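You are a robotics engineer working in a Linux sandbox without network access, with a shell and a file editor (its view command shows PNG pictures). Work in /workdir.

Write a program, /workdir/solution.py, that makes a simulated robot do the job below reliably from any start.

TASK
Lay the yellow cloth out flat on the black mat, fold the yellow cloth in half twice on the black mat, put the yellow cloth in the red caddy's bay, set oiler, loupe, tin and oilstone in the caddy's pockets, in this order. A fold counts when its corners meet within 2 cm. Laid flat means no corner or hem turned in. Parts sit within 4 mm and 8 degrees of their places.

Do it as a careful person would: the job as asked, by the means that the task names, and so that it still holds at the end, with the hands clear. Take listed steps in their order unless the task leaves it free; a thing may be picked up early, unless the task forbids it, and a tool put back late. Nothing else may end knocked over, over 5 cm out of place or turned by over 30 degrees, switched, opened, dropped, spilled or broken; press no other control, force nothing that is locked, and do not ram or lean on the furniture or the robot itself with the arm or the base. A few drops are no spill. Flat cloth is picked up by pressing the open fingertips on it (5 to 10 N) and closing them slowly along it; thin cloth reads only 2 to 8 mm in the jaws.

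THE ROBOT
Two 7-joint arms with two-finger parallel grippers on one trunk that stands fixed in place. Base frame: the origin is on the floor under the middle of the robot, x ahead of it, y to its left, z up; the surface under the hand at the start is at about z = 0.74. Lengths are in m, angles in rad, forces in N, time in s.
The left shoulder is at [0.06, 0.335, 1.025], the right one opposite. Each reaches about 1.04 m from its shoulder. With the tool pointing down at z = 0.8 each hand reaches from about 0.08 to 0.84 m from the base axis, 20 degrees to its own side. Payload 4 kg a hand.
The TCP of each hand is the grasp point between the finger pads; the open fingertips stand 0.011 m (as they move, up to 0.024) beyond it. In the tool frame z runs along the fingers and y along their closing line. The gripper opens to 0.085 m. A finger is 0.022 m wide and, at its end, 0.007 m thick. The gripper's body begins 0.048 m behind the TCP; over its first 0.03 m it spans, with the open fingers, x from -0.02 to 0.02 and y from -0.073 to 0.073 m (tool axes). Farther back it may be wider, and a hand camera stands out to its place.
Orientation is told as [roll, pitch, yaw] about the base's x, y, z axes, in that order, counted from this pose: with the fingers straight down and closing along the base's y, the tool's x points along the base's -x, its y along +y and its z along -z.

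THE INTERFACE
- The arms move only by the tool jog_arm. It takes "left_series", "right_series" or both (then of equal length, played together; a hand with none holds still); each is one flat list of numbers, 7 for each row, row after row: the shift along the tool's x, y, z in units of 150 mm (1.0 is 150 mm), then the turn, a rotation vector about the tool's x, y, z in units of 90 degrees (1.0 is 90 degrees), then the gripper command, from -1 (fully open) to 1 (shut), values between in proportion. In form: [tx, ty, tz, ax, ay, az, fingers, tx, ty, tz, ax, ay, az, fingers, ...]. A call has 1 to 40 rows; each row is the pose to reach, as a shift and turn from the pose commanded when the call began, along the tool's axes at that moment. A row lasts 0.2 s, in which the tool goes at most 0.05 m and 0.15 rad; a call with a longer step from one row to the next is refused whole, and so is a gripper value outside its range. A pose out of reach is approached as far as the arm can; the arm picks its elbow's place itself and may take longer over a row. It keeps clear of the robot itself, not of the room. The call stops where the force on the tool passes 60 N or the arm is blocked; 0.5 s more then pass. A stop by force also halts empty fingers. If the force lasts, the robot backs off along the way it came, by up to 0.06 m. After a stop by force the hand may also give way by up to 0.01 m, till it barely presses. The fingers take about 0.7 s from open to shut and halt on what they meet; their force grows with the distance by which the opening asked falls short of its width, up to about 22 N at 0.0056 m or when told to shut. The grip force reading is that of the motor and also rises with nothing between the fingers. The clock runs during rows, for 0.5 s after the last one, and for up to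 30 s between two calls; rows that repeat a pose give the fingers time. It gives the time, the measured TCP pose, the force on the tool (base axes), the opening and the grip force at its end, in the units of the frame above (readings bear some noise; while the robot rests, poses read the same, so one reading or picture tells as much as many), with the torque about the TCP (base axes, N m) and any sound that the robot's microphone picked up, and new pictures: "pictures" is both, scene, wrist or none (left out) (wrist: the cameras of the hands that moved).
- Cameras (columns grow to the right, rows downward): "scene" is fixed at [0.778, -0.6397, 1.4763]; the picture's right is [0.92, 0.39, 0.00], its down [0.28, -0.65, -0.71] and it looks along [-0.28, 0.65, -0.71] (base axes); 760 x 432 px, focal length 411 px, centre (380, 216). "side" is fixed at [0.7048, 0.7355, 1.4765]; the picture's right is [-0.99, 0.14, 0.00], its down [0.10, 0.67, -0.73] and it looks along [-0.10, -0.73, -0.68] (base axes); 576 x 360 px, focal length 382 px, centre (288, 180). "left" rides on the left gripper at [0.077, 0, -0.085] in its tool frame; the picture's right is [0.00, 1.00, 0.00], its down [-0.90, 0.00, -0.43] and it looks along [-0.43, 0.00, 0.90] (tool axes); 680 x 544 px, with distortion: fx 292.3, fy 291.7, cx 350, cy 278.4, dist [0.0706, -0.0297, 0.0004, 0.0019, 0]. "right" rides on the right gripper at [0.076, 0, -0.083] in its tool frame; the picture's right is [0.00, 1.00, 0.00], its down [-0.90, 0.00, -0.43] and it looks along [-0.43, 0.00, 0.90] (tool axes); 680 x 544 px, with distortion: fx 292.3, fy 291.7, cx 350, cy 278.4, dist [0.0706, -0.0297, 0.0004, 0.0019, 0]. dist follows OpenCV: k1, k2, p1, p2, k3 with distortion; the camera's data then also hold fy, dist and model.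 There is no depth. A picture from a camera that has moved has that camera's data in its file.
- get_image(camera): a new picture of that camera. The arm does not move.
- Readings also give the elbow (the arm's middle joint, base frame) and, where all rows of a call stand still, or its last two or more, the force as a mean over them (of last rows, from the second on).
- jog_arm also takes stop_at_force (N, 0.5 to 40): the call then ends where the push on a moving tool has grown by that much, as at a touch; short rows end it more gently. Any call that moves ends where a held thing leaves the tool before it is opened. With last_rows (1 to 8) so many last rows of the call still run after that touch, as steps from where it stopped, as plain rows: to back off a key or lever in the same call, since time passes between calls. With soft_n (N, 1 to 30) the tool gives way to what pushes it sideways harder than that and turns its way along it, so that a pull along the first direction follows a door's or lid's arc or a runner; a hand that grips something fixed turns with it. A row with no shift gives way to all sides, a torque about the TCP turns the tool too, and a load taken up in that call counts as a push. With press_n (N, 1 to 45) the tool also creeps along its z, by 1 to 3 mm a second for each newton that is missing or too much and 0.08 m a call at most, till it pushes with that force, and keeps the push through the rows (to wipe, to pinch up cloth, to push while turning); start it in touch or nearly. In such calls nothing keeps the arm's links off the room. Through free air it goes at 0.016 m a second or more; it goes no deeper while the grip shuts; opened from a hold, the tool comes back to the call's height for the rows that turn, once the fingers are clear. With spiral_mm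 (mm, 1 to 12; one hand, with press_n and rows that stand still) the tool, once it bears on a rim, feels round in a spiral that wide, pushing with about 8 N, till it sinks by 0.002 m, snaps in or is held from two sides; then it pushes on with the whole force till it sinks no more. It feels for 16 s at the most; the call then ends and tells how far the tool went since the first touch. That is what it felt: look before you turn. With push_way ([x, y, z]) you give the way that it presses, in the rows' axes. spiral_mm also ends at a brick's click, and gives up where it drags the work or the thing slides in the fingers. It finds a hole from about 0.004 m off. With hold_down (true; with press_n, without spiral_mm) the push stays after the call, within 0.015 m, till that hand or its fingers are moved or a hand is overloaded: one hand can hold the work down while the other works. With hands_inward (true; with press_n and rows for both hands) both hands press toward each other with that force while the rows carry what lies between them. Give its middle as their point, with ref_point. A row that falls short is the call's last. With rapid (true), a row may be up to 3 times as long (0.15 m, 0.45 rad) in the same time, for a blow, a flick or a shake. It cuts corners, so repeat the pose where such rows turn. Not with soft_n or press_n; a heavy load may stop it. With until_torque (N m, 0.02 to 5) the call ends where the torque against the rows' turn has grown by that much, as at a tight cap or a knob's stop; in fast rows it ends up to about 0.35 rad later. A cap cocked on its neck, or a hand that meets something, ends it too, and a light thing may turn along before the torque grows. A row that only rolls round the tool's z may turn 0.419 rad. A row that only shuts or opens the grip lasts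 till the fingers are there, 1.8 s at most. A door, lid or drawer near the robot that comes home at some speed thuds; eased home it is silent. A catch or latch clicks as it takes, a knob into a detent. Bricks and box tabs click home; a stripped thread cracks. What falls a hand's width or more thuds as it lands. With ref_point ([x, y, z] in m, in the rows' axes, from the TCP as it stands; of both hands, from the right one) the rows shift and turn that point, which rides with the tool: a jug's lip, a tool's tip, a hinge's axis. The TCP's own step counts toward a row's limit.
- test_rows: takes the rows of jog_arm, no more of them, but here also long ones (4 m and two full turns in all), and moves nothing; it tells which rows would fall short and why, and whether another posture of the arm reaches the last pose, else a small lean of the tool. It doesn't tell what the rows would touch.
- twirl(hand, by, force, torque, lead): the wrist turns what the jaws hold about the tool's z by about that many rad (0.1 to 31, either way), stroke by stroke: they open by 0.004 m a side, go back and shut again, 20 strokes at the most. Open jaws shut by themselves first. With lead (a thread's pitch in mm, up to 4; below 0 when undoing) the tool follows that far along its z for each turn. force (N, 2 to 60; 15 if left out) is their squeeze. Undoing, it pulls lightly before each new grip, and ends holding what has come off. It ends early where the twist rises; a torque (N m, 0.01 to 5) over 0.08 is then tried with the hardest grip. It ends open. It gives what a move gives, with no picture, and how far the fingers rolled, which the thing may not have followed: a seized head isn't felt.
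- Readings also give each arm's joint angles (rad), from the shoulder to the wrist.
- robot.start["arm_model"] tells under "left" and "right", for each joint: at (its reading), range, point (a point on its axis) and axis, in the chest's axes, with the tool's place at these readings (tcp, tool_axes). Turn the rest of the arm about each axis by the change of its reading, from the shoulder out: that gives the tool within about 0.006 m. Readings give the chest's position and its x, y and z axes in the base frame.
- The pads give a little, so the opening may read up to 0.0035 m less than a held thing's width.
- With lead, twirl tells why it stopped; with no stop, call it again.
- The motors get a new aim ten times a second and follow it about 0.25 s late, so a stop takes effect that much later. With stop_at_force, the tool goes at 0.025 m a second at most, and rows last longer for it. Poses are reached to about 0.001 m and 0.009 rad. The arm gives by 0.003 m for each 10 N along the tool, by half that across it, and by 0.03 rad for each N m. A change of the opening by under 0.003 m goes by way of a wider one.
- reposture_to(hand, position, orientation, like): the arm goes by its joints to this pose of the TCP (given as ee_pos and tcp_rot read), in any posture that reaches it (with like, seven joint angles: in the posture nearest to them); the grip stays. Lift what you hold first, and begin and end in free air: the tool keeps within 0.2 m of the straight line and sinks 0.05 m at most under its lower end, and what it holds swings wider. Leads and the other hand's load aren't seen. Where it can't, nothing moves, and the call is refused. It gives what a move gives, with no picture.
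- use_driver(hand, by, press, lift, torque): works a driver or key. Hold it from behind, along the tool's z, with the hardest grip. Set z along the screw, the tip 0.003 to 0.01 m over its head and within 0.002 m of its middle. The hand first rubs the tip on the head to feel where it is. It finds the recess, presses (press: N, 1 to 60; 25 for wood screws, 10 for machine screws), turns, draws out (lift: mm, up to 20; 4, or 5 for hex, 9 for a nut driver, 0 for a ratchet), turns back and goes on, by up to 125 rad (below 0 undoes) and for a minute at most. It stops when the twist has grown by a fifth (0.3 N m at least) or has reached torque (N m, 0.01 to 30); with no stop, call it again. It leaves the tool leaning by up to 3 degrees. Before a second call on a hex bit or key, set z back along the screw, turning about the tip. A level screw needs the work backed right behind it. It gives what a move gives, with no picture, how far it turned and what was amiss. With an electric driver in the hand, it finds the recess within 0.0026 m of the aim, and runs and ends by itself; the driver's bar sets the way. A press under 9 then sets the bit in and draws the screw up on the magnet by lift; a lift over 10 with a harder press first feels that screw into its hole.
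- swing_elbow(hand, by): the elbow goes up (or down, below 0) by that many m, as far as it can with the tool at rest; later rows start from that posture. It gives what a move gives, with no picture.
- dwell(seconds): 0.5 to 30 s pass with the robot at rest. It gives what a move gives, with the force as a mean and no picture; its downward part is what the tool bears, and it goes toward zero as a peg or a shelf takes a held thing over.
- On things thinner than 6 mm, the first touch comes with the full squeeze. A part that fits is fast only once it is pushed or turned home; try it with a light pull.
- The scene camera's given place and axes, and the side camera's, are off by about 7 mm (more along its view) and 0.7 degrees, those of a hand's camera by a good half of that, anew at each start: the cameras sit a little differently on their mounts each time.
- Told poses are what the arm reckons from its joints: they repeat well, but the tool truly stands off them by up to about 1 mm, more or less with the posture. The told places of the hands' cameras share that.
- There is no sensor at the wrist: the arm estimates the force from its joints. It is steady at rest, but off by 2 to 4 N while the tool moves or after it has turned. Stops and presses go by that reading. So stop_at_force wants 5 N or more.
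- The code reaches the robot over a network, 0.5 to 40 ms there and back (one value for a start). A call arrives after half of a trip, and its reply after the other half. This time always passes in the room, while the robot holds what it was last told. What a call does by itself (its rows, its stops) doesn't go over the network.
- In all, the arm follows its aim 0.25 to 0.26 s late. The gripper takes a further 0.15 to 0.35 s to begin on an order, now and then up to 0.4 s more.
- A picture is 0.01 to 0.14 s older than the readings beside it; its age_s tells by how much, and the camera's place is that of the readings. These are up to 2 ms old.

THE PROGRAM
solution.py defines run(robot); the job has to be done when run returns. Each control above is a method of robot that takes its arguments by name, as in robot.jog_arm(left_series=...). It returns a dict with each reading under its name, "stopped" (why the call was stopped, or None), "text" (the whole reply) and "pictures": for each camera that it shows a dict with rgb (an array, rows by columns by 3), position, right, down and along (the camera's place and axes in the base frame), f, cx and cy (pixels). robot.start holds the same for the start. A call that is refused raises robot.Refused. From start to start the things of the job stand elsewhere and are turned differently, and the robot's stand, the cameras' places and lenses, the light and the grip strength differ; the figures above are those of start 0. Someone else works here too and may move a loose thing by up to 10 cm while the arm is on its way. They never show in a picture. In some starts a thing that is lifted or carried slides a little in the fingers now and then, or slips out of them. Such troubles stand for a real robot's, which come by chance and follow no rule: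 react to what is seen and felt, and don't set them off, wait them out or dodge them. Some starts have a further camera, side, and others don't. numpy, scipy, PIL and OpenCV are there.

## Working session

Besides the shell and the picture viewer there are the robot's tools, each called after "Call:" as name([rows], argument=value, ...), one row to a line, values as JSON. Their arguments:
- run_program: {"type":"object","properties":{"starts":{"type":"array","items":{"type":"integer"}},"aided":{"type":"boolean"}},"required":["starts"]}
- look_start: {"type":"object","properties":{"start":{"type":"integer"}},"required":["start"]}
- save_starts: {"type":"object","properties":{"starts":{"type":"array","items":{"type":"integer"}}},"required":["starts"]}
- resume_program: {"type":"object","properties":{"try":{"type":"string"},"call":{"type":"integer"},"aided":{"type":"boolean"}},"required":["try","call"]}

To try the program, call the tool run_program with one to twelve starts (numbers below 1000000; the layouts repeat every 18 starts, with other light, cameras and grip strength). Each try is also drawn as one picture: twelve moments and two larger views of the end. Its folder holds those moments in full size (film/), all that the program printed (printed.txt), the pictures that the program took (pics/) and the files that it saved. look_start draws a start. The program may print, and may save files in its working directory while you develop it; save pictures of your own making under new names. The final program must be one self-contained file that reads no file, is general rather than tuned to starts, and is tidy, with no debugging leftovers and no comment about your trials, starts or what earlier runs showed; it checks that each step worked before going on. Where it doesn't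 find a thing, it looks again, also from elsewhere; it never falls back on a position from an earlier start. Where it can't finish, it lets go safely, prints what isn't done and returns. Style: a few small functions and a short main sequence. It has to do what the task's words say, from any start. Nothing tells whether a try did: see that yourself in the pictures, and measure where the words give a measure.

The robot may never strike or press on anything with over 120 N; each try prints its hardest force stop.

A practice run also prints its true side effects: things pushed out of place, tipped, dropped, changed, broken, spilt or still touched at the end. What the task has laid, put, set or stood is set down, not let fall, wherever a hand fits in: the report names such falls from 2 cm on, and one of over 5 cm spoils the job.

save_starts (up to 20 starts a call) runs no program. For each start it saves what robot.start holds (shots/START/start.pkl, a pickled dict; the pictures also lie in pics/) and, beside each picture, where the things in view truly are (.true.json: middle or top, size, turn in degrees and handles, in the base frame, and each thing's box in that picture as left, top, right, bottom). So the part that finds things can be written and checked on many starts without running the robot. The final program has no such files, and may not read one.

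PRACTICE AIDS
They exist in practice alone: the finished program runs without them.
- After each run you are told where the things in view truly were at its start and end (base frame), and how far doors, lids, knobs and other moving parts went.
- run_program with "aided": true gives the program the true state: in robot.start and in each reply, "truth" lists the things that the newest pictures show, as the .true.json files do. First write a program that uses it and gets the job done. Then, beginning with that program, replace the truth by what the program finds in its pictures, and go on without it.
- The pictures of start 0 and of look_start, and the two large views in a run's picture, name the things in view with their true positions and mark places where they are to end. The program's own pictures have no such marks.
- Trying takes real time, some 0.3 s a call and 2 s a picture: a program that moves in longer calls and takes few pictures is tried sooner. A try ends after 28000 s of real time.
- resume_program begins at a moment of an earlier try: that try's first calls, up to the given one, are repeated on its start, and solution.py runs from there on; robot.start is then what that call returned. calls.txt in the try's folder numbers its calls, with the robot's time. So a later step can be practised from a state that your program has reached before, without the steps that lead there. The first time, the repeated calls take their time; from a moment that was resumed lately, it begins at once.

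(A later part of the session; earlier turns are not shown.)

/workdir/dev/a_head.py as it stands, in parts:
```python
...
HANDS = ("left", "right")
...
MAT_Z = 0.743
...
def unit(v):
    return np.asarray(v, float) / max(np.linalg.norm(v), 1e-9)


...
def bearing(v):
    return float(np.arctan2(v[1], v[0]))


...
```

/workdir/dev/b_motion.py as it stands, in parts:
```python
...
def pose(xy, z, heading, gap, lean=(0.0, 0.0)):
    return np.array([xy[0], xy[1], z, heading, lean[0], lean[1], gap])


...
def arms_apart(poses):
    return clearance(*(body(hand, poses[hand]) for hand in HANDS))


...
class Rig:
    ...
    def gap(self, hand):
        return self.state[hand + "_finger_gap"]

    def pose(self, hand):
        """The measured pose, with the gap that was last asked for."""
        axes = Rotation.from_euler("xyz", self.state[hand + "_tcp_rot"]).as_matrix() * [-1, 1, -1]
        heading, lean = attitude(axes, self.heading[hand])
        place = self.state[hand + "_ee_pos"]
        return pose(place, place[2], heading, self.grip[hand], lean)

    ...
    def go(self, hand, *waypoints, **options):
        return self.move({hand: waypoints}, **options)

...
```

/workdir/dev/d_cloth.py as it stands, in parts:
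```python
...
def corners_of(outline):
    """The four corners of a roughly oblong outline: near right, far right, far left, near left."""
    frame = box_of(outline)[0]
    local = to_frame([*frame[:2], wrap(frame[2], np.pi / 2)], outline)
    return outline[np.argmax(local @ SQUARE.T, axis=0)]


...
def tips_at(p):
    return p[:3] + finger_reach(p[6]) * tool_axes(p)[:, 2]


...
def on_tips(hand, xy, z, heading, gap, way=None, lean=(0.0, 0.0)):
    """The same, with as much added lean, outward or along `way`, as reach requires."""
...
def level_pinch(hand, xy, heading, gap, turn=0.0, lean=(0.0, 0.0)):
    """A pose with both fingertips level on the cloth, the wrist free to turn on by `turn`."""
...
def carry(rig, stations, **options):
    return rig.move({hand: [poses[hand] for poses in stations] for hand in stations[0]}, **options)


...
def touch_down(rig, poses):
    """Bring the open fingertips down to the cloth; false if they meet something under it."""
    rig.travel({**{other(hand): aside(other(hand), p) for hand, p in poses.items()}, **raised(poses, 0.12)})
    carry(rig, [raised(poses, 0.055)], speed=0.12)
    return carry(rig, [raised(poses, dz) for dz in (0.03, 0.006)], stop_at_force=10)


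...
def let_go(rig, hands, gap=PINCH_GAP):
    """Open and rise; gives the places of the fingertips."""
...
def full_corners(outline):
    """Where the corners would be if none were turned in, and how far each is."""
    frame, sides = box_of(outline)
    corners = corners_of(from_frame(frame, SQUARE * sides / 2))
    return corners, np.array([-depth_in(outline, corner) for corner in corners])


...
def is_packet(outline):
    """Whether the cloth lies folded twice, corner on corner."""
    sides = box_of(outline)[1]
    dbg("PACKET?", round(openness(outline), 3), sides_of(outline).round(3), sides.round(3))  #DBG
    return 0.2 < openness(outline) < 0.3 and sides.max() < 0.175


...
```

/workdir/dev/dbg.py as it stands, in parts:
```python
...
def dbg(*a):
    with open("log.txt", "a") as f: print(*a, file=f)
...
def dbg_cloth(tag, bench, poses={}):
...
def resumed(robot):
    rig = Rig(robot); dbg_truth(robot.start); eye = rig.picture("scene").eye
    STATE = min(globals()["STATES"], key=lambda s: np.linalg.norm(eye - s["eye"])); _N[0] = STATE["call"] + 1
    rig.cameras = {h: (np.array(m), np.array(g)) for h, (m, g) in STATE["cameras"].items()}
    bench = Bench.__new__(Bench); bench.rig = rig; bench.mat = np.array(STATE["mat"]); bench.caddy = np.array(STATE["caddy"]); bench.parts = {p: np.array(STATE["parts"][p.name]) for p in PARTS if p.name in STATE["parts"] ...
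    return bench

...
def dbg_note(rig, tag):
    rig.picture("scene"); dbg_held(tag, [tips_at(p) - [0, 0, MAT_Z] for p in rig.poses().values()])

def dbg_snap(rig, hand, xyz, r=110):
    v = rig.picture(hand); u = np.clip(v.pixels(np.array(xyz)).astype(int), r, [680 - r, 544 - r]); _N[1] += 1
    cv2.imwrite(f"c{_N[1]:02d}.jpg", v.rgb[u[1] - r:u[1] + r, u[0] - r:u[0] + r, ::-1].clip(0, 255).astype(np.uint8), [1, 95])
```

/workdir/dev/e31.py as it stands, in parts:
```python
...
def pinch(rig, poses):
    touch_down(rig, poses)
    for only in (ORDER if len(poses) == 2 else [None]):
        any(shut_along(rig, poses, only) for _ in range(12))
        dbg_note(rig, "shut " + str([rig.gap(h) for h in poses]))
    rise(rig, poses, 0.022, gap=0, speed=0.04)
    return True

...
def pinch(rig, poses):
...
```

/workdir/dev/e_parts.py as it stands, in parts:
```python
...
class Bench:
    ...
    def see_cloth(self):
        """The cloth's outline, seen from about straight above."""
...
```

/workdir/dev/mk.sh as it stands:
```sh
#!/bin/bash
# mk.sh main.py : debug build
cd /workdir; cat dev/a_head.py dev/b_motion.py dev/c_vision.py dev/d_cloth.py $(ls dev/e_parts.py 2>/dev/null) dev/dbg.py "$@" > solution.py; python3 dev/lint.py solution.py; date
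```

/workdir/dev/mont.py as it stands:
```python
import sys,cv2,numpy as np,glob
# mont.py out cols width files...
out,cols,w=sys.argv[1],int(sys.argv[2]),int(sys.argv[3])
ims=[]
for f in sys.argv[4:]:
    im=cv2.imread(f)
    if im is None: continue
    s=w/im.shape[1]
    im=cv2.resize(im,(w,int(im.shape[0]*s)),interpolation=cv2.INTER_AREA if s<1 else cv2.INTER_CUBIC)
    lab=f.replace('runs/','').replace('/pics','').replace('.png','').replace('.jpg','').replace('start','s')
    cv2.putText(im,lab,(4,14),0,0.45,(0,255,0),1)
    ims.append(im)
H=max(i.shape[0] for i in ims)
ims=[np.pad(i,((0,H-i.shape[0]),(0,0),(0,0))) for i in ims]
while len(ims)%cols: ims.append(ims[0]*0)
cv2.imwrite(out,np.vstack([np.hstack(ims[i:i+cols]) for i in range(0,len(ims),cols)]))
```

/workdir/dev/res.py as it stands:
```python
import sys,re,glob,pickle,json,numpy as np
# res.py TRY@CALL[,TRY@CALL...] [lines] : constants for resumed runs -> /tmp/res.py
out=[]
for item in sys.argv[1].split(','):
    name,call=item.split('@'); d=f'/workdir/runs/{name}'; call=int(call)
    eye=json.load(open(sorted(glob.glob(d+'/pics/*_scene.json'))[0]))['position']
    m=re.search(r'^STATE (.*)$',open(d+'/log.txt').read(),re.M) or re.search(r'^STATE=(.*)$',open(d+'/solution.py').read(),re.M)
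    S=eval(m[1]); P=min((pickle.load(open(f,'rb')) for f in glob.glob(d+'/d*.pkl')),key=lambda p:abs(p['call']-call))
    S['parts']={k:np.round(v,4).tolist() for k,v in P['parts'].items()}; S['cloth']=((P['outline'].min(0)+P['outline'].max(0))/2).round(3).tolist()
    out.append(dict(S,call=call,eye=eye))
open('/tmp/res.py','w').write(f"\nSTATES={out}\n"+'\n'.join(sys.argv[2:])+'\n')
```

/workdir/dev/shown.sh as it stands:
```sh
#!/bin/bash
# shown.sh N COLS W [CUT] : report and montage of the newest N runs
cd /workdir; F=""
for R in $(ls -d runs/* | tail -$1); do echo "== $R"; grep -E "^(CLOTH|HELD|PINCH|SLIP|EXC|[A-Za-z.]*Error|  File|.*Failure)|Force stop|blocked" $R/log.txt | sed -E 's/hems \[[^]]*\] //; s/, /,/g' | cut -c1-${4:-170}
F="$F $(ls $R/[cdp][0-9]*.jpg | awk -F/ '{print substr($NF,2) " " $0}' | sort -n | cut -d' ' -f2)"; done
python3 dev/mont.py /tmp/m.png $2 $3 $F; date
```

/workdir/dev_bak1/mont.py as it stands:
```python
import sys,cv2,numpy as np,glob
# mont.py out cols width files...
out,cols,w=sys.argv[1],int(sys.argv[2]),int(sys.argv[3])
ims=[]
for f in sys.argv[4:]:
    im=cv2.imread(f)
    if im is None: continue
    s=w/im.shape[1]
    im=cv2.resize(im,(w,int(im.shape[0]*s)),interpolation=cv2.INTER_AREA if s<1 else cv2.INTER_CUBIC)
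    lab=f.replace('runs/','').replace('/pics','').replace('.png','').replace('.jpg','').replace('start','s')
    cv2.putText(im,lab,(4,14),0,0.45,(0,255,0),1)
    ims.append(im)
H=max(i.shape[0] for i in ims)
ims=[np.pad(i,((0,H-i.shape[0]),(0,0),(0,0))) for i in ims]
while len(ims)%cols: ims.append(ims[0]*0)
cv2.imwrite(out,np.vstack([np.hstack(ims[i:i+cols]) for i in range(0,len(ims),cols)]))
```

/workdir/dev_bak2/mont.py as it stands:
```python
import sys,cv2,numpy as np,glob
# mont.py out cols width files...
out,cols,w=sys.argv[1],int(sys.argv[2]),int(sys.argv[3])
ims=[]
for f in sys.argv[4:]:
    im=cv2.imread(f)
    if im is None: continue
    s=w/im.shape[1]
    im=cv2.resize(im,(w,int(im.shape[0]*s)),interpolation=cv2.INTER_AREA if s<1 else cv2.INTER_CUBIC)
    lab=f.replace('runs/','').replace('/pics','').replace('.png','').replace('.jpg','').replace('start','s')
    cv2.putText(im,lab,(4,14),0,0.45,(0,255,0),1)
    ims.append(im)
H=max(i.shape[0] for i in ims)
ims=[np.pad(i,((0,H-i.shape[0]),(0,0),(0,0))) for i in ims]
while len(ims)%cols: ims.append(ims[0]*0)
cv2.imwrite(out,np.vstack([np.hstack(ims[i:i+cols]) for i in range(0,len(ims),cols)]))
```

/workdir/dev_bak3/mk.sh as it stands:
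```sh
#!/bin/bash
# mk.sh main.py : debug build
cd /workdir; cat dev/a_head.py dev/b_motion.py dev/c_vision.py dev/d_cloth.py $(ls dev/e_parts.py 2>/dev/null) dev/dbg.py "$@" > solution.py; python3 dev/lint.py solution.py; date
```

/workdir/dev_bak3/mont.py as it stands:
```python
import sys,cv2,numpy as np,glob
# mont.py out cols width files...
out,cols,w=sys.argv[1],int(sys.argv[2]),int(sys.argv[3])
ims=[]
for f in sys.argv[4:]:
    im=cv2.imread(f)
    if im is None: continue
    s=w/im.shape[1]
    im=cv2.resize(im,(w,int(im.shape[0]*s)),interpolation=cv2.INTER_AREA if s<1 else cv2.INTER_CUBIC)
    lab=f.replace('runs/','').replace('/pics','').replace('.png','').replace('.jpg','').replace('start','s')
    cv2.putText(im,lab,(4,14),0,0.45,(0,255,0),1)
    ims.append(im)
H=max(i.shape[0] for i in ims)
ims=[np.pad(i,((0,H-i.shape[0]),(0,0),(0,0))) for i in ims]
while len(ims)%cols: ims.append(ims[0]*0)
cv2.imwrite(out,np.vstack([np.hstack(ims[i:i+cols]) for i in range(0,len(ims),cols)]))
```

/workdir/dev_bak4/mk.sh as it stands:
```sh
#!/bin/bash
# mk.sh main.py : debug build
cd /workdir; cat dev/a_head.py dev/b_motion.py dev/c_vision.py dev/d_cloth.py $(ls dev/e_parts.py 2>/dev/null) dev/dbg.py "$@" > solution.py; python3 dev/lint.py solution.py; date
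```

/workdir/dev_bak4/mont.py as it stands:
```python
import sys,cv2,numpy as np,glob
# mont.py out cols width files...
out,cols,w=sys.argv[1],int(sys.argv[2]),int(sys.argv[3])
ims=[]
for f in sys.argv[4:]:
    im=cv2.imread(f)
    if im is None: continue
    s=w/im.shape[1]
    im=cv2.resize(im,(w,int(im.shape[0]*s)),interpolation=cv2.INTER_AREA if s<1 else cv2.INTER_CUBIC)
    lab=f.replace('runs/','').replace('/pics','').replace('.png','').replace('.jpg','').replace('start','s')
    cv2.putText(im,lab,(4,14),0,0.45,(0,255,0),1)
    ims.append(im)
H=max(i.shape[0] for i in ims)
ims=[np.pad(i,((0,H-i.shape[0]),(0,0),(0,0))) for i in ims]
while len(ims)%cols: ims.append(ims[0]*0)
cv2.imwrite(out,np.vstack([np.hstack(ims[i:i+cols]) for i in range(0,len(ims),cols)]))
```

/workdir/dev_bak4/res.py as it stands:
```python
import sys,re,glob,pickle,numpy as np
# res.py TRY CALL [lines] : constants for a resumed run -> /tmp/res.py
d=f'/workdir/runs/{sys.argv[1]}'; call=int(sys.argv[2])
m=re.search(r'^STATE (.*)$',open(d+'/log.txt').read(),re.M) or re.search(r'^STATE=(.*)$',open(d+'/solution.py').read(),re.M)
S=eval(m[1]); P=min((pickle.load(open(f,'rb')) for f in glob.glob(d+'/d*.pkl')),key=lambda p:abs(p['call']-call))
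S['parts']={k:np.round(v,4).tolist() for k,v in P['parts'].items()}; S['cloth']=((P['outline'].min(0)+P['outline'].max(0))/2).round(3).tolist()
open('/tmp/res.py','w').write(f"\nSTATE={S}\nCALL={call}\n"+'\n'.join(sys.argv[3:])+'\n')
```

View /tmp/m.png

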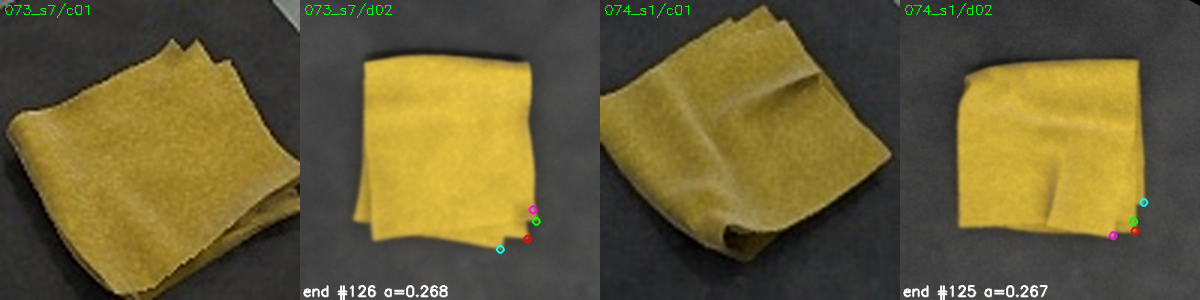

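```bash
cd /workdir && cat > dev/e32.py <<'EOF'

def snap(rig, tag, xy):
    dbg_note(rig, tag); dbg_snap(rig, "scene", [*xy[:2], MAT_Z + 0.02], 55)

def hang_c(bench, outline):
    rig, corners, hand = bench.rig, corners_of(outline), "left"
    inward = unit(corners[0] - corners[2])
    p = level_pinch(hand, corners[2] + 0.01 * inward, bearing(inward), 0.045)
    dbg_cloth("stow", bench, {hand: p})
    if pinch(rig, {hand: p}):
        at = lambda run, h: on_tips(hand, corners[2] + run * inward, MAT_Z + h, p[3], 0.0)
        rig.go(hand, at(0.03, 0.1), at(0.1, 0.18), at(0.2, 0.22), speed=0.1, hold=3)
        dbg_note(rig, f"up {rig.gap(hand)}"); dbg_snap(rig, "scene", tips_at(rig.pose(hand)) - [0, 0, 0.1], 55)
        rig.go(hand, at(0.24, 0.19), at(0.12, 0.13), at(0, 0.02), at(-0.02, 0.008), speed=0.1)
        let_go(rig, [hand])

def push_in(bench, outline):
    rig, corners = bench.rig, full_corners(outline)[0]
    way, left = unit(corners[1] - corners[0]), unit(corners[3] - corners[0])
    pin = on_tips("left", corners[2] - 0.03 * way - 0.018 * left, MAT_Z + 0.004, bearing(-left), 0.03, lean=-0.35 * left)
    at = lambda run, z=0.0: on_tips("right", corners[0] + 0.035 * left + run * way, MAT_Z + z, bearing(way), 0.012, lean=0.0 * left)
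    dbg_cloth("stow", bench, {"left": pin, "right": at(-0.025)}); dbg("HELD apart", arms_apart({"left": pin, "right": at(0.03)}))
    touch_down(rig, {"left": pin, "right": at(-0.025)})
    carry(rig, [{"left": pin, "right": at(-0.025, -0.001)}], speed=0.02)
    for run in (0.0, 0.015, 0.03):
        rig.go("right", at(run, -0.001), speed=0.03); dbg_note(rig, f"push {run}")
    let_go(rig, HANDS, 0.02)

@guarded
def run(robot):
    bench = resumed(robot); rig = bench.rig
    for step in STEPS:
        globals()[step](bench, bench.see_cloth())
    is_packet(bench.see_cloth()); dbg_cloth("end", bench); dbg_snap(rig, "scene", [*bench.cloth, MAT_Z], 50)
EOF
python3 dev/res.py 069_start7@123,074_start1@124 "STEPS=['hang_c']" && dev/mk.sh /tmp/res.py dev/e32.py; tail -3 runs/069_start7/calls.txt | cut -c1-100;  tail -3 runs/074_start1/calls.txt | cut -c1-100
```

```text
unused: ['put_cloth_away', 'set_part', 'STATES', 'snap', 'hang_c', 'push_in']
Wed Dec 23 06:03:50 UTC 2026
122 282.5 s jog_arm
123 282.5 s get_image
124 282.8 s get_image
123 277.2 s jog_arm
124 277.2 s get_image
125 277.4 s get_image
```

Call:
resume_program(try="069_start7", call=123, aided=true)

```text
start 7: the program ran to its end; ended at 317 s after 17 calls; force stops 0; side effects: none; picture: runs/075_start7/film.png
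truly, at the start (base frame, m): yellow cloth middle [0.344, -0.173, 0.757], its own corners [[0.271, -0.233, 0.741], [0.3, -0.135, 0.741], [0.358, -0.042, 0.741], [0.314, -0.217, 0.742]], 26% lying open; black mat top [0.67, 0.145, 0.743], turned -90.0 degrees; red caddy's bay top [0.732, -0.21, 0.744], turned -90.0 degrees; black loupe middle [0.477, -0.125, 0.76], turned -107.0 degrees; small oiler middle [0.412, -0.244, 0.799], turned 134.0 degrees; marking blue tin middle [0.389, 0.031, 0.756], turned 131.0 degrees; orange oilstone middle [0.525, -0.311, 0.752], turned 108.0 degrees; blue lead middle [0.562, -0.475, 0.746]; red caddy middle [0.7, -0.21, 0.755], turned -90.0 degrees; blue plug middle [0.682, -0.433, 0.751], turned -90.0 degrees; blue plug middle [0.682, -0.517, 0.751], turned -90.0 degrees; yellow plug middle [0.682, -0.583, 0.751], turned -90.0 degrees; yellow lead middle [0.562, -0.625, 0.746]; yellow plug middle [0.682, -0.667, 0.751], turned -90.0 degrees
truly, at the end (base frame, m): yellow cloth middle [0.653, 0.131, 0.757], its own corners [[0.58, 0.08, 0.751], [0.614, 0.051, 0.75], [0.606, 0.045, 0.746], [0.589, 0.061, 0.749]], 23% lying open; black mat top [0.67, 0.145, 0.743], turned -90.0 degrees; red caddy's bay top [0.732, -0.21, 0.744], turned -90.0 degrees; black loupe middle [0.477, -0.125, 0.76], turned -107.0 degrees; small oiler middle [0.412, -0.244, 0.799], turned 134.0 degrees; marking blue tin middle [0.389, 0.031, 0.756], turned 131.0 degrees; orange oilstone middle [0.525, -0.311, 0.752], turned 108.0 degrees; red caddy middle [0.7, -0.21, 0.755], turned -90.0 degrees; blue lead middle [0.562, -0.475, 0.746]; blue plug middle [0.682, -0.433, 0.751], turned -90.0 degrees; blue plug middle [0.682, -0.517, 0.751], turned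 -90.0 degrees
```

Call:
resume_program(try="074_start1", call=124, aided=true)

```text
start 1: the program ran to its end; ended at 313 s after 17 calls; force stops 0; side effects: none; picture: runs/076_start1/film.png
truly, at the start (base frame, m): yellow cloth middle [0.387, -0.197, 0.756], its own corners [[0.313, -0.264, 0.741], [0.369, -0.156, 0.741], [0.421, -0.118, 0.762], [0.328, -0.276, 0.744]], 25% lying open; black mat top [0.67, 0.095, 0.743], turned -90.0 degrees; red caddy's bay top [0.732, -0.26, 0.744], turned -90.0 degrees; black loupe middle [0.413, -0.075, 0.76], turned -11.0 degrees; small oiler middle [0.525, -0.432, 0.799], turned 89.0 degrees; marking blue tin middle [0.468, -0.208, 0.756], turned -169.0 degrees; orange oilstone middle [0.483, -0.337, 0.752], turned 46.0 degrees; red caddy middle [0.7, -0.26, 0.755], turned -90.0 degrees; blue plug middle [0.682, -0.483, 0.751], turned -90.0 degrees; blue lead middle [0.562, -0.525, 0.746]; blue plug middle [0.682, -0.567, 0.751], turned -90.0 degrees; yellow plug middle [0.682, -0.633, 0.751], turned -90.0 degrees; yellow lead middle [0.562, -0.675, 0.746]
truly, at the end (base frame, m): yellow cloth middle [0.641, 0.094, 0.754], its own corners [[0.568, 0.045, 0.751], [0.571, 0.039, 0.751], [0.567, 0.036, 0.754], [0.596, 0.022, 0.744]], 24% lying open; black mat top [0.67, 0.095, 0.743], turned -90.0 degrees; red caddy's bay top [0.732, -0.26, 0.744], turned -90.0 degrees; black loupe middle [0.413, -0.075, 0.76], turned -11.0 degrees; small oiler middle [0.525, -0.432, 0.799], turned 89.0 degrees; marking blue tin middle [0.468, -0.208, 0.756], turned -169.0 degrees; orange oilstone middle [0.483, -0.337, 0.752], turned 46.0 degrees; red caddy middle [0.7, -0.26, 0.755], turned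 -90.0 degrees; blue lead middle [0.562, -0.525, 0.746]; blue plug middle [0.682, -0.483, 0.751], turned -90.0 degrees; blue plug middle [0.682, -0.567, 0.751], turned -90.0 degrees
```

```bash
cd /workdir && dev/shown.sh 2 4 280
```

```text
== runs/075_start7
CLOTH stow [[0.55,0.038,0.747],[0.587,0.02,0.758],[0.584,0.02,0.747],[0.55,0.045,0.744]] 0.29 0.771 spread 0.045 #126
HELD up 0.0029 [[552,43,220],[450,-188,246]] [[489,40,75],[483,-2,84],[496,0,63],[489,22,65]]
CLOTH end [[0.58,0.08,0.751],[0.614,0.051,0.75],[0.606,0.045,0.746],[0.589,0.061,0.749]] 0.23 0.778 spread 0.045 #139
== runs/076_start1
CLOTH stow [[0.546,-0.002,0.749],[0.554,-0.001,0.748],[0.542,0.016,0.749],[0.569,-0.01,0.744]] 0.25 0.779 spread 0.037 #127
HELD up 0.0043 [[537,-11,220],[450,-233,244]] [[492,-49,91],[495,-51,98],[487,-55,101],[548,-34,67]]
CLOTH end [[0.568,0.045,0.751],[0.571,0.039,0.751],[0.567,0.036,0.754],[0.596,0.022,0.744]] 0.24 0.78 spread 0.036 #140
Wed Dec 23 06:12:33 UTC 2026
```

View /tmp/m.png

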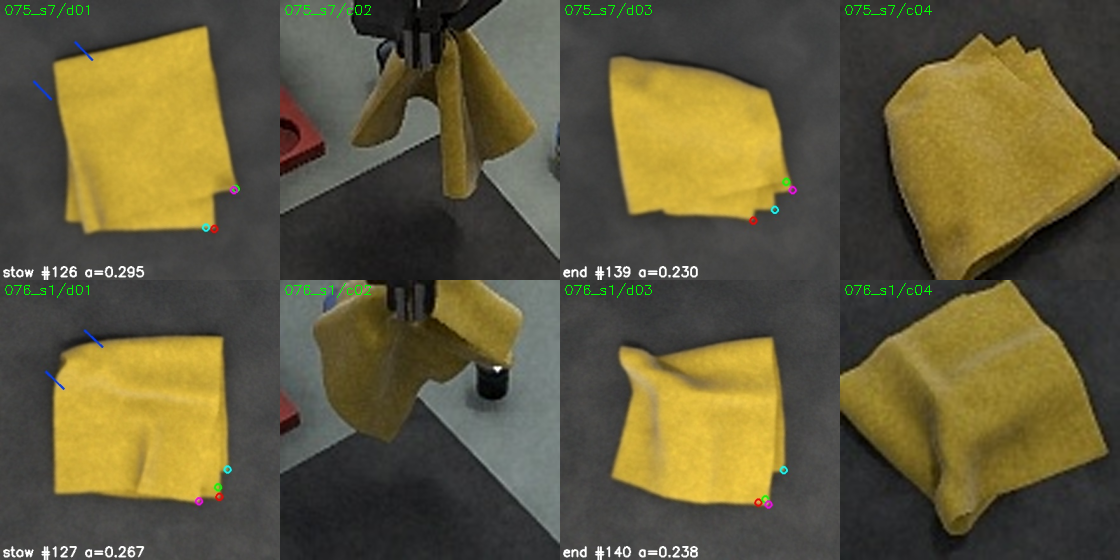

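```bash
cd /workdir; wc -l dev/*.py | tail -60; cat dev/a_head.py dev/b_motion.py
```

```text
    92 dev/a_head.py
   200 dev/b_motion.py
   196 dev/c_vision.py
    12 dev/cz.py
   542 dev/d_cloth.py
    71 dev/dbg.py
    19 dev/e1.py
    38 dev/e10.py
    21 dev/e11.py
    21 dev/e12.py
    49 dev/e13.py
    35 dev/e14.py
    43 dev/e15.py
    23 dev/e16.py
    26 dev/e17.py
    19 dev/e18.py
    26 dev/e19.py
    30 dev/e2.py
    27 dev/e20.py
    81 dev/e21.py
     8 dev/e22.py
     6 dev/e23.py
    22 dev/e24.py
    26 dev/e25.py
    53 dev/e26.py
     4 dev/e27.py
    40 dev/e28.py
    19 dev/e29.py
    35 dev/e3.py
    31 dev/e30.py
    84 dev/e31.py
    34 dev/e32.py
    29 dev/e4.py
    43 dev/e5.py
    47 dev/e6.py
    15 dev/e7.py
    23 dev/e8.py
    24 dev/e9.py
   279 dev/e_parts.py
     4 dev/ed.py
    17 dev/ev.py
    12 dev/f1.py
    35 dev/f_main.py
    23 dev/fake.py
    71 dev/lib0.py
    10 dev/lint.py
    16 dev/mont.py
    40 dev/off.py
   246 dev/old_d_cloth.py
     8 dev/pin.py
    11 dev/res.py
    12 dev/seq.py
     7 dev/t_mat.py
     8 dev/tagv.py
    61 dev/x_common.py
  2974 total
"""Spread and fold the yellow cloth, lay it in the caddy, then fill the caddy's pockets."""
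import itertools
from collections import namedtuple

import cv2
import numpy as np
from scipy import ndimage
from scipy.optimize import least_squares, minimize
from scipy.spatial.transform import Rotation

HANDS = ("left", "right")
SHOULDER = {"left": np.array([0.06, 0.335, 1.025]), "right": np.array([0.06, -0.335, 1.025])}
UPPER_ARM, FOREARM = 0.421, 0.314
ARM_REACH = 0.716       # shoulder to wrist, elbow still a little bent
ARM_FOLDED = 0.27       # the same, elbow nearly fully bent
HAND_LENGTH = 0.31      # wrist to TCP
FULL_GAP = 0.085
EMPTY = 0.0006          # shut fingers that read less hold nothing
FINGER_ROW = 305        # below this row a hand's picture shows its own fingers
MAX_LEAN = 0.72         # more would bring the hand's body down on the table
TABLE_Z = 0.74
MAT_Z = 0.743
MAT_SIDE = 0.4
HEMS = np.array([0.276, 0.296])
PINCH_GAP = 0.038
SQUARE = np.array([[-1, -1], [1, -1], [1, 1], [-1, 1]])
CADDY_SIDES = np.array([0.264, 0.24])
FLOOR_Z, STRIP_Z = 0.744, 0.76      # the caddy's floor, and the top of its strip of pockets
BAY = np.array([0.032, 0.0])        # the bay's middle in the caddy's frame
BAY_SIDES = np.array([0.192, 0.232])

# Colours are ranges of hue, saturation and brightness, in pictures scaled so that the mat is MAT_GREY.
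MAT_GREY = 60
YELLOW = (33, 62), (0.42, 1), (40, 999)
RED = (-12, 11), (0.42, 1), (15, 999)
CREAM = (28, 62), (0.13, 0.4), (85, 999)
BLACK = (0, 360), (0, 0.45), (0, 85)
GLASS = (188, 216), (0.14, 0.5), (50, 999)
BLUE = (205, 238), (0.17, 0.68), (50, 999)
ORANGE = (12, 31), (0.42, 1), (45, 999)

# A part has `sides` (one figure if round) at the height `level`, where the fingers take it `bite` deep. Its pocket
# has the sides `hole` and lies at `pocket`; the hand fits in there at `heading` and `lean` (caddy's frame).
Part = namedtuple("Part", "name colours sides level height bite pocket hole heading lean")
PARTS = (
    Part("oiler", (CREAM, RED), (0.04,), 0.066, 0.118, 0.015, (-0.1, 0.092), (0.0425,), 0.0, 0.0),
    Part("loupe", (GLASS, BLACK), (0.033,), 0.039, 0.04, 0.016, (-0.1, 0.0485), (0.031,), np.pi / 2, 0.4),
    Part("tin", (BLUE,), (0.05,), 0.032, 0.032, 0.013, (-0.1, -0.002), (0.0525,), 0.63, 0.0),
    Part("oilstone", (ORANGE,), (0.025, 0.07), 0.025, 0.025, 0.011, (-0.1, -0.0775), (0.028, 0.073), np.pi / 2, 0.0))


class Failure(Exception):
    """A step of the job cannot be finished."""


# ---------------------------------------------------------------- geometry

def unit(v):
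    return np.asarray(v, float) / max(np.linalg.norm(v), 1e-9)


def direction(angle):
    return np.array([np.cos(angle), np.sin(angle)])


def bearing(v):
    return float(np.arctan2(v[1], v[0]))


def wrap(angle, period=2 * np.pi):
    return (angle + period / 2) % period - period / 2


def leftward(v):
    return np.array([-v[1], v[0]])


def from_frame(frame, points):
    """Base coordinates of points given in a flat frame (x, y, angle)."""
    ahead = direction(frame[2])
    return np.asarray(points, float) @ np.array([ahead, leftward(ahead)]) + frame[:2]


def to_frame(frame, points):
    ahead = direction(frame[2])
    return (np.asarray(points, float) - frame[:2]) @ np.array([ahead, leftward(ahead)]).T


def at_height(points, z):
    points = np.asarray(points, float)
    return np.concatenate([points, np.broadcast_to(z, points.shape[:-1])[..., None]], -1)


# ---------------------------------------------------------------- motion
# A pose is [x, y, z, heading, lean x, lean y, gap]. The heading is the side on which the
# hand's camera stands; the lean is how far, and which way, the fingers point off the vertical.

def pose(xy, z, heading, gap, lean=(0.0, 0.0)):
    return np.array([xy[0], xy[1], z, heading, lean[0], lean[1], gap])


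def changed(p, dz=0.0, shift=(0.0, 0.0), gap=None):
    return pose(p[:2] + shift, p[2] + dz, p[3], p[6] if gap is None else gap, p[4:6])


def tool_axes(p):
    turn = Rotation.from_rotvec([p[5], -p[4], 0]) * Rotation.from_euler("z", p[3])
    return turn.as_matrix() @ np.diag([1.0, -1.0, -1.0])


def attitude(axes, near):
    """The heading, of those that fit the one closest to `near`, and the lean of a tool with these axes."""
    lean = unit(axes[:2, 2]) * np.arccos(np.clip(-axes[2, 2], -1, 1))
    side = Rotation.from_rotvec([-lean[1], lean[0], 0]).apply(axes[:, 0])
    return near + wrap(bearing(side) - near), lean


def outward(hand, xy):
    return bearing(np.asarray(xy[:2]) - SHOULDER[hand][:2])


def arm_joints(hand, p):
    """Where the elbow and the wrist are, with the elbow held up."""
    wrist = p[:3] - HAND_LENGTH * tool_axes(p)[:, 2]
    span = np.linalg.norm(wrist - SHOULDER[hand])
    along = unit(wrist - SHOULDER[hand])
    ahead = min((UPPER_ARM ** 2 - FOREARM ** 2 + span ** 2) / (2 * span), UPPER_ARM)
    up = unit([0, 0, 1] - along[2] * along)
    return SHOULDER[hand] + ahead * along + np.sqrt(UPPER_ARM ** 2 - ahead ** 2) * up, wrist


def stretch(hand, p):
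    return np.linalg.norm(arm_joints(hand, p)[1] - SHOULDER[hand])


def reachable(hand, p):
    elbow, wrist = arm_joints(hand, p)
    return stretch(hand, p) <= ARM_REACH and unit(wrist - elbow) @ tool_axes(p)[:, 2] > -0.25


def body(hand, p):
    """Balls [x, y, z, radius] that cover the fingers, the hand with its cameras and the forearm."""
    finger, knuckle = p[6] / 2 + 0.004, 0.038 + p[6] / 8
    balls = [(0.055, 0, -0.165, 0.045), (0, 0, -0.11, 0.045), (0, 0, -0.17, 0.048), (0, 0, -0.24, 0.05)]
    for side in (-1, 1):
        balls += [(0, side * finger, 0.01, 0.013), (0, side * (finger + 0.008), -0.025, 0.02),
                  (0, side * knuckle, -0.065, 0.028), (side * 0.072, 0, -0.095, 0.03)]
    balls = np.array(balls)
    balls[:, :3] = balls[:, :3] @ tool_axes(p).T + p[:3]
    return np.vstack([balls, at_height(np.linspace(*arm_joints(hand, p), 6), 0.055)])


def clearance(balls, others):
    apart = np.linalg.norm(balls[:, None, :3] - others[:, :3], axis=2)
    return np.min(apart - balls[:, 3:] - others[:, 3], initial=1.0)


def arms_apart(poses):
    return clearance(*(body(hand, poses[hand]) for hand in HANDS))


def leaned(hand, p, way=None):
    """The pose with just enough added lean, outward or along `way`, to be within reach."""
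    way = direction(outward(hand, p)) if way is None else way
    p = p.copy()
    while not reachable(hand, p) and np.linalg.norm(p[4:6]) < 1.5:
        p[4:6] += 0.02 * way
    return p


def rest_pose(hand):
    """A pose beside the work, out of the other arm's way."""
    return pose(SHOULDER[hand][:2] * [1, 1.1] + [0.4, 0], 1.05, 0.0, FULL_GAP)


def other(hand):
    return HANDS[hand == "left"]


def nearest_hand(xy):
    return min(HANDS, key=lambda hand: np.linalg.norm(xy[:2] - SHOULDER[hand][:2]))


class Rig:
    """The robot, moved by poses in the base frame."""

    def __init__(self, robot):
        self.robot = robot
        self.state = robot.start
        self.heading = {hand: outward(hand, robot.start[hand + "_ee_pos"]) + side * robot.start[hand + "_joint angles"][6]
                        for hand, side in zip(HANDS, (-1, 1))}
        self.grip = {hand: FULL_GAP for hand in HANDS}
        self.cameras = {}

    def gap(self, hand):
        return self.state[hand + "_finger_gap"]

    def pose(self, hand):
        """The measured pose, with the gap that was last asked for."""
        axes = Rotation.from_euler("xyz", self.state[hand + "_tcp_rot"]).as_matrix() * [-1, 1, -1]
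        heading, lean = attitude(axes, self.heading[hand])
        place = self.state[hand + "_ee_pos"]
        return pose(place, place[2], heading, self.grip[hand], lean)

    def poses(self, hands=HANDS):
        return {hand: self.pose(hand) for hand in hands}

    def play(self, rows, **options):
        """Run one pose a row for each hand given; tells whether it ran without a stop."""
        for first in range(0, len(next(iter(rows.values()))), 40):
            series = {}
            for hand, poses in rows.items():
                start = self.pose(hand)
                axes = tool_axes(start)
                numbers = []
                for p in poses[first:first + 40]:
                    numbers += list(axes.T @ (p[:3] - start[:3]) / 0.15)
                    numbers += list(Rotation.from_matrix(axes.T @ tool_axes(p)).as_rotvec() / (np.pi / 2))
                    numbers.append(np.clip(1 - 2 * p[6] / FULL_GAP, -1, 1))
                    self.heading[hand], self.grip[hand] = p[3], p[6]
                series[hand + "_series"] = [float(n) for n in numbers]
            self.state = self.robot.jog_arm(**series, **options)
            dbg_call(self, rows, first, options)  #DBG
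            if self.state["stopped"]:
                return False
        return True

    def rows_through(self, paths, speed=0.24):
        last = {hand: self.pose(hand) for hand in paths}
        rows = {hand: [] for hand in paths}
        for goals in zip(*paths.values()):
            steps = [goal - last[hand] for hand, goal in zip(paths, goals)]
            count = max(max(np.linalg.norm(s[:3]) / (0.2 * speed), np.linalg.norm(s[3:6]) / 0.125) for s in steps)
            for hand, goal in zip(paths, goals):
                rows[hand] += list(np.linspace(last[hand], goal, int(count) + 2)[1:])
                last[hand] = goal
        return rows

    def arms_meet(self, rows):
        now = {hand: self.pose(hand) for hand in HANDS}
        least = min(arms_apart({**now, **dict(zip(rows, row))}) for row in zip(*rows.values()))
        return least < min(0.0, arms_apart(now) - 0.005)

    def move(self, paths, speed=0.24, hold=0, **options):
        """Lead the hands through their waypoints, in step with each other."""
        rows = self.rows_through(paths, speed)
        if self.arms_meet(rows):
            raise Failure("the arms would have met")
        rows = {hand: poses + poses[-1:] * hold for hand, poses in rows.items()}
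        for _ in range(4):
            if self.play(rows, **options):
                return True
            # Cloth that slides off an open finger also ends a call; the move then goes on.
            hand = next(iter(rows))
            if "left the tool" not in self.state["stopped"] or any(self.gap(h) < EMPTY and self.grip[h] == 0 for h in rows):
                break
            reached = np.argmin([np.linalg.norm(p[:6] - self.pose(hand)[:6]) for p in rows[hand]])
            rows = self.rows_through({hand: poses[reached:] for hand, poses in rows.items()})
        return False

    def travel(self, goals):
        """Take empty hands to poses in free air; where their ways cross, one draws back first."""
        paths = {hand: [goal] for hand, goal in goals.items()}
        for hand in sorted(HANDS, key=lambda hand: self.arms_meet(self.rows_through({hand: [rest_pose(hand)]}))):
            if self.arms_meet(self.rows_through(paths)):
                self.go(hand, rest_pose(hand))
        self.move(paths)
        for hand, goal in goals.items():
            if np.linalg.norm(self.pose(hand)[:3] - goal[:3]) > 0.015:
                self.unwind(hand)
                self.go(hand, goal)

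    def unwind(self, hand):
        """Bring an arm that is caught at a joint's limit back to its plain posture."""
        dbg("UNWIND", hand, self.state[hand + "_joint angles"])  #DBG
        try:
            self.state = self.robot.reposture_to(
                hand=hand, position=[float(v) for v in rest_pose(hand)[:3]], orientation=[0.0, 0.0, np.pi],
                like=[0.0, 0.2, 0.0, 1.7, 0.0, 1.25, 0.0])
            dbg_truth(self.state)  #DBG
            self.heading[hand] = 0.0
        except self.robot.Refused:
            self.go(hand, rest_pose(hand))

    def go(self, hand, *waypoints, **options):
        return self.move({hand: waypoints}, **options)

    def picture(self, camera):
        reply = self.robot.get_image(camera=camera)
        dbg_truth(reply)  #DBG
        return View(reply["pictures"][camera], *self.cameras.get(camera, ()))
```

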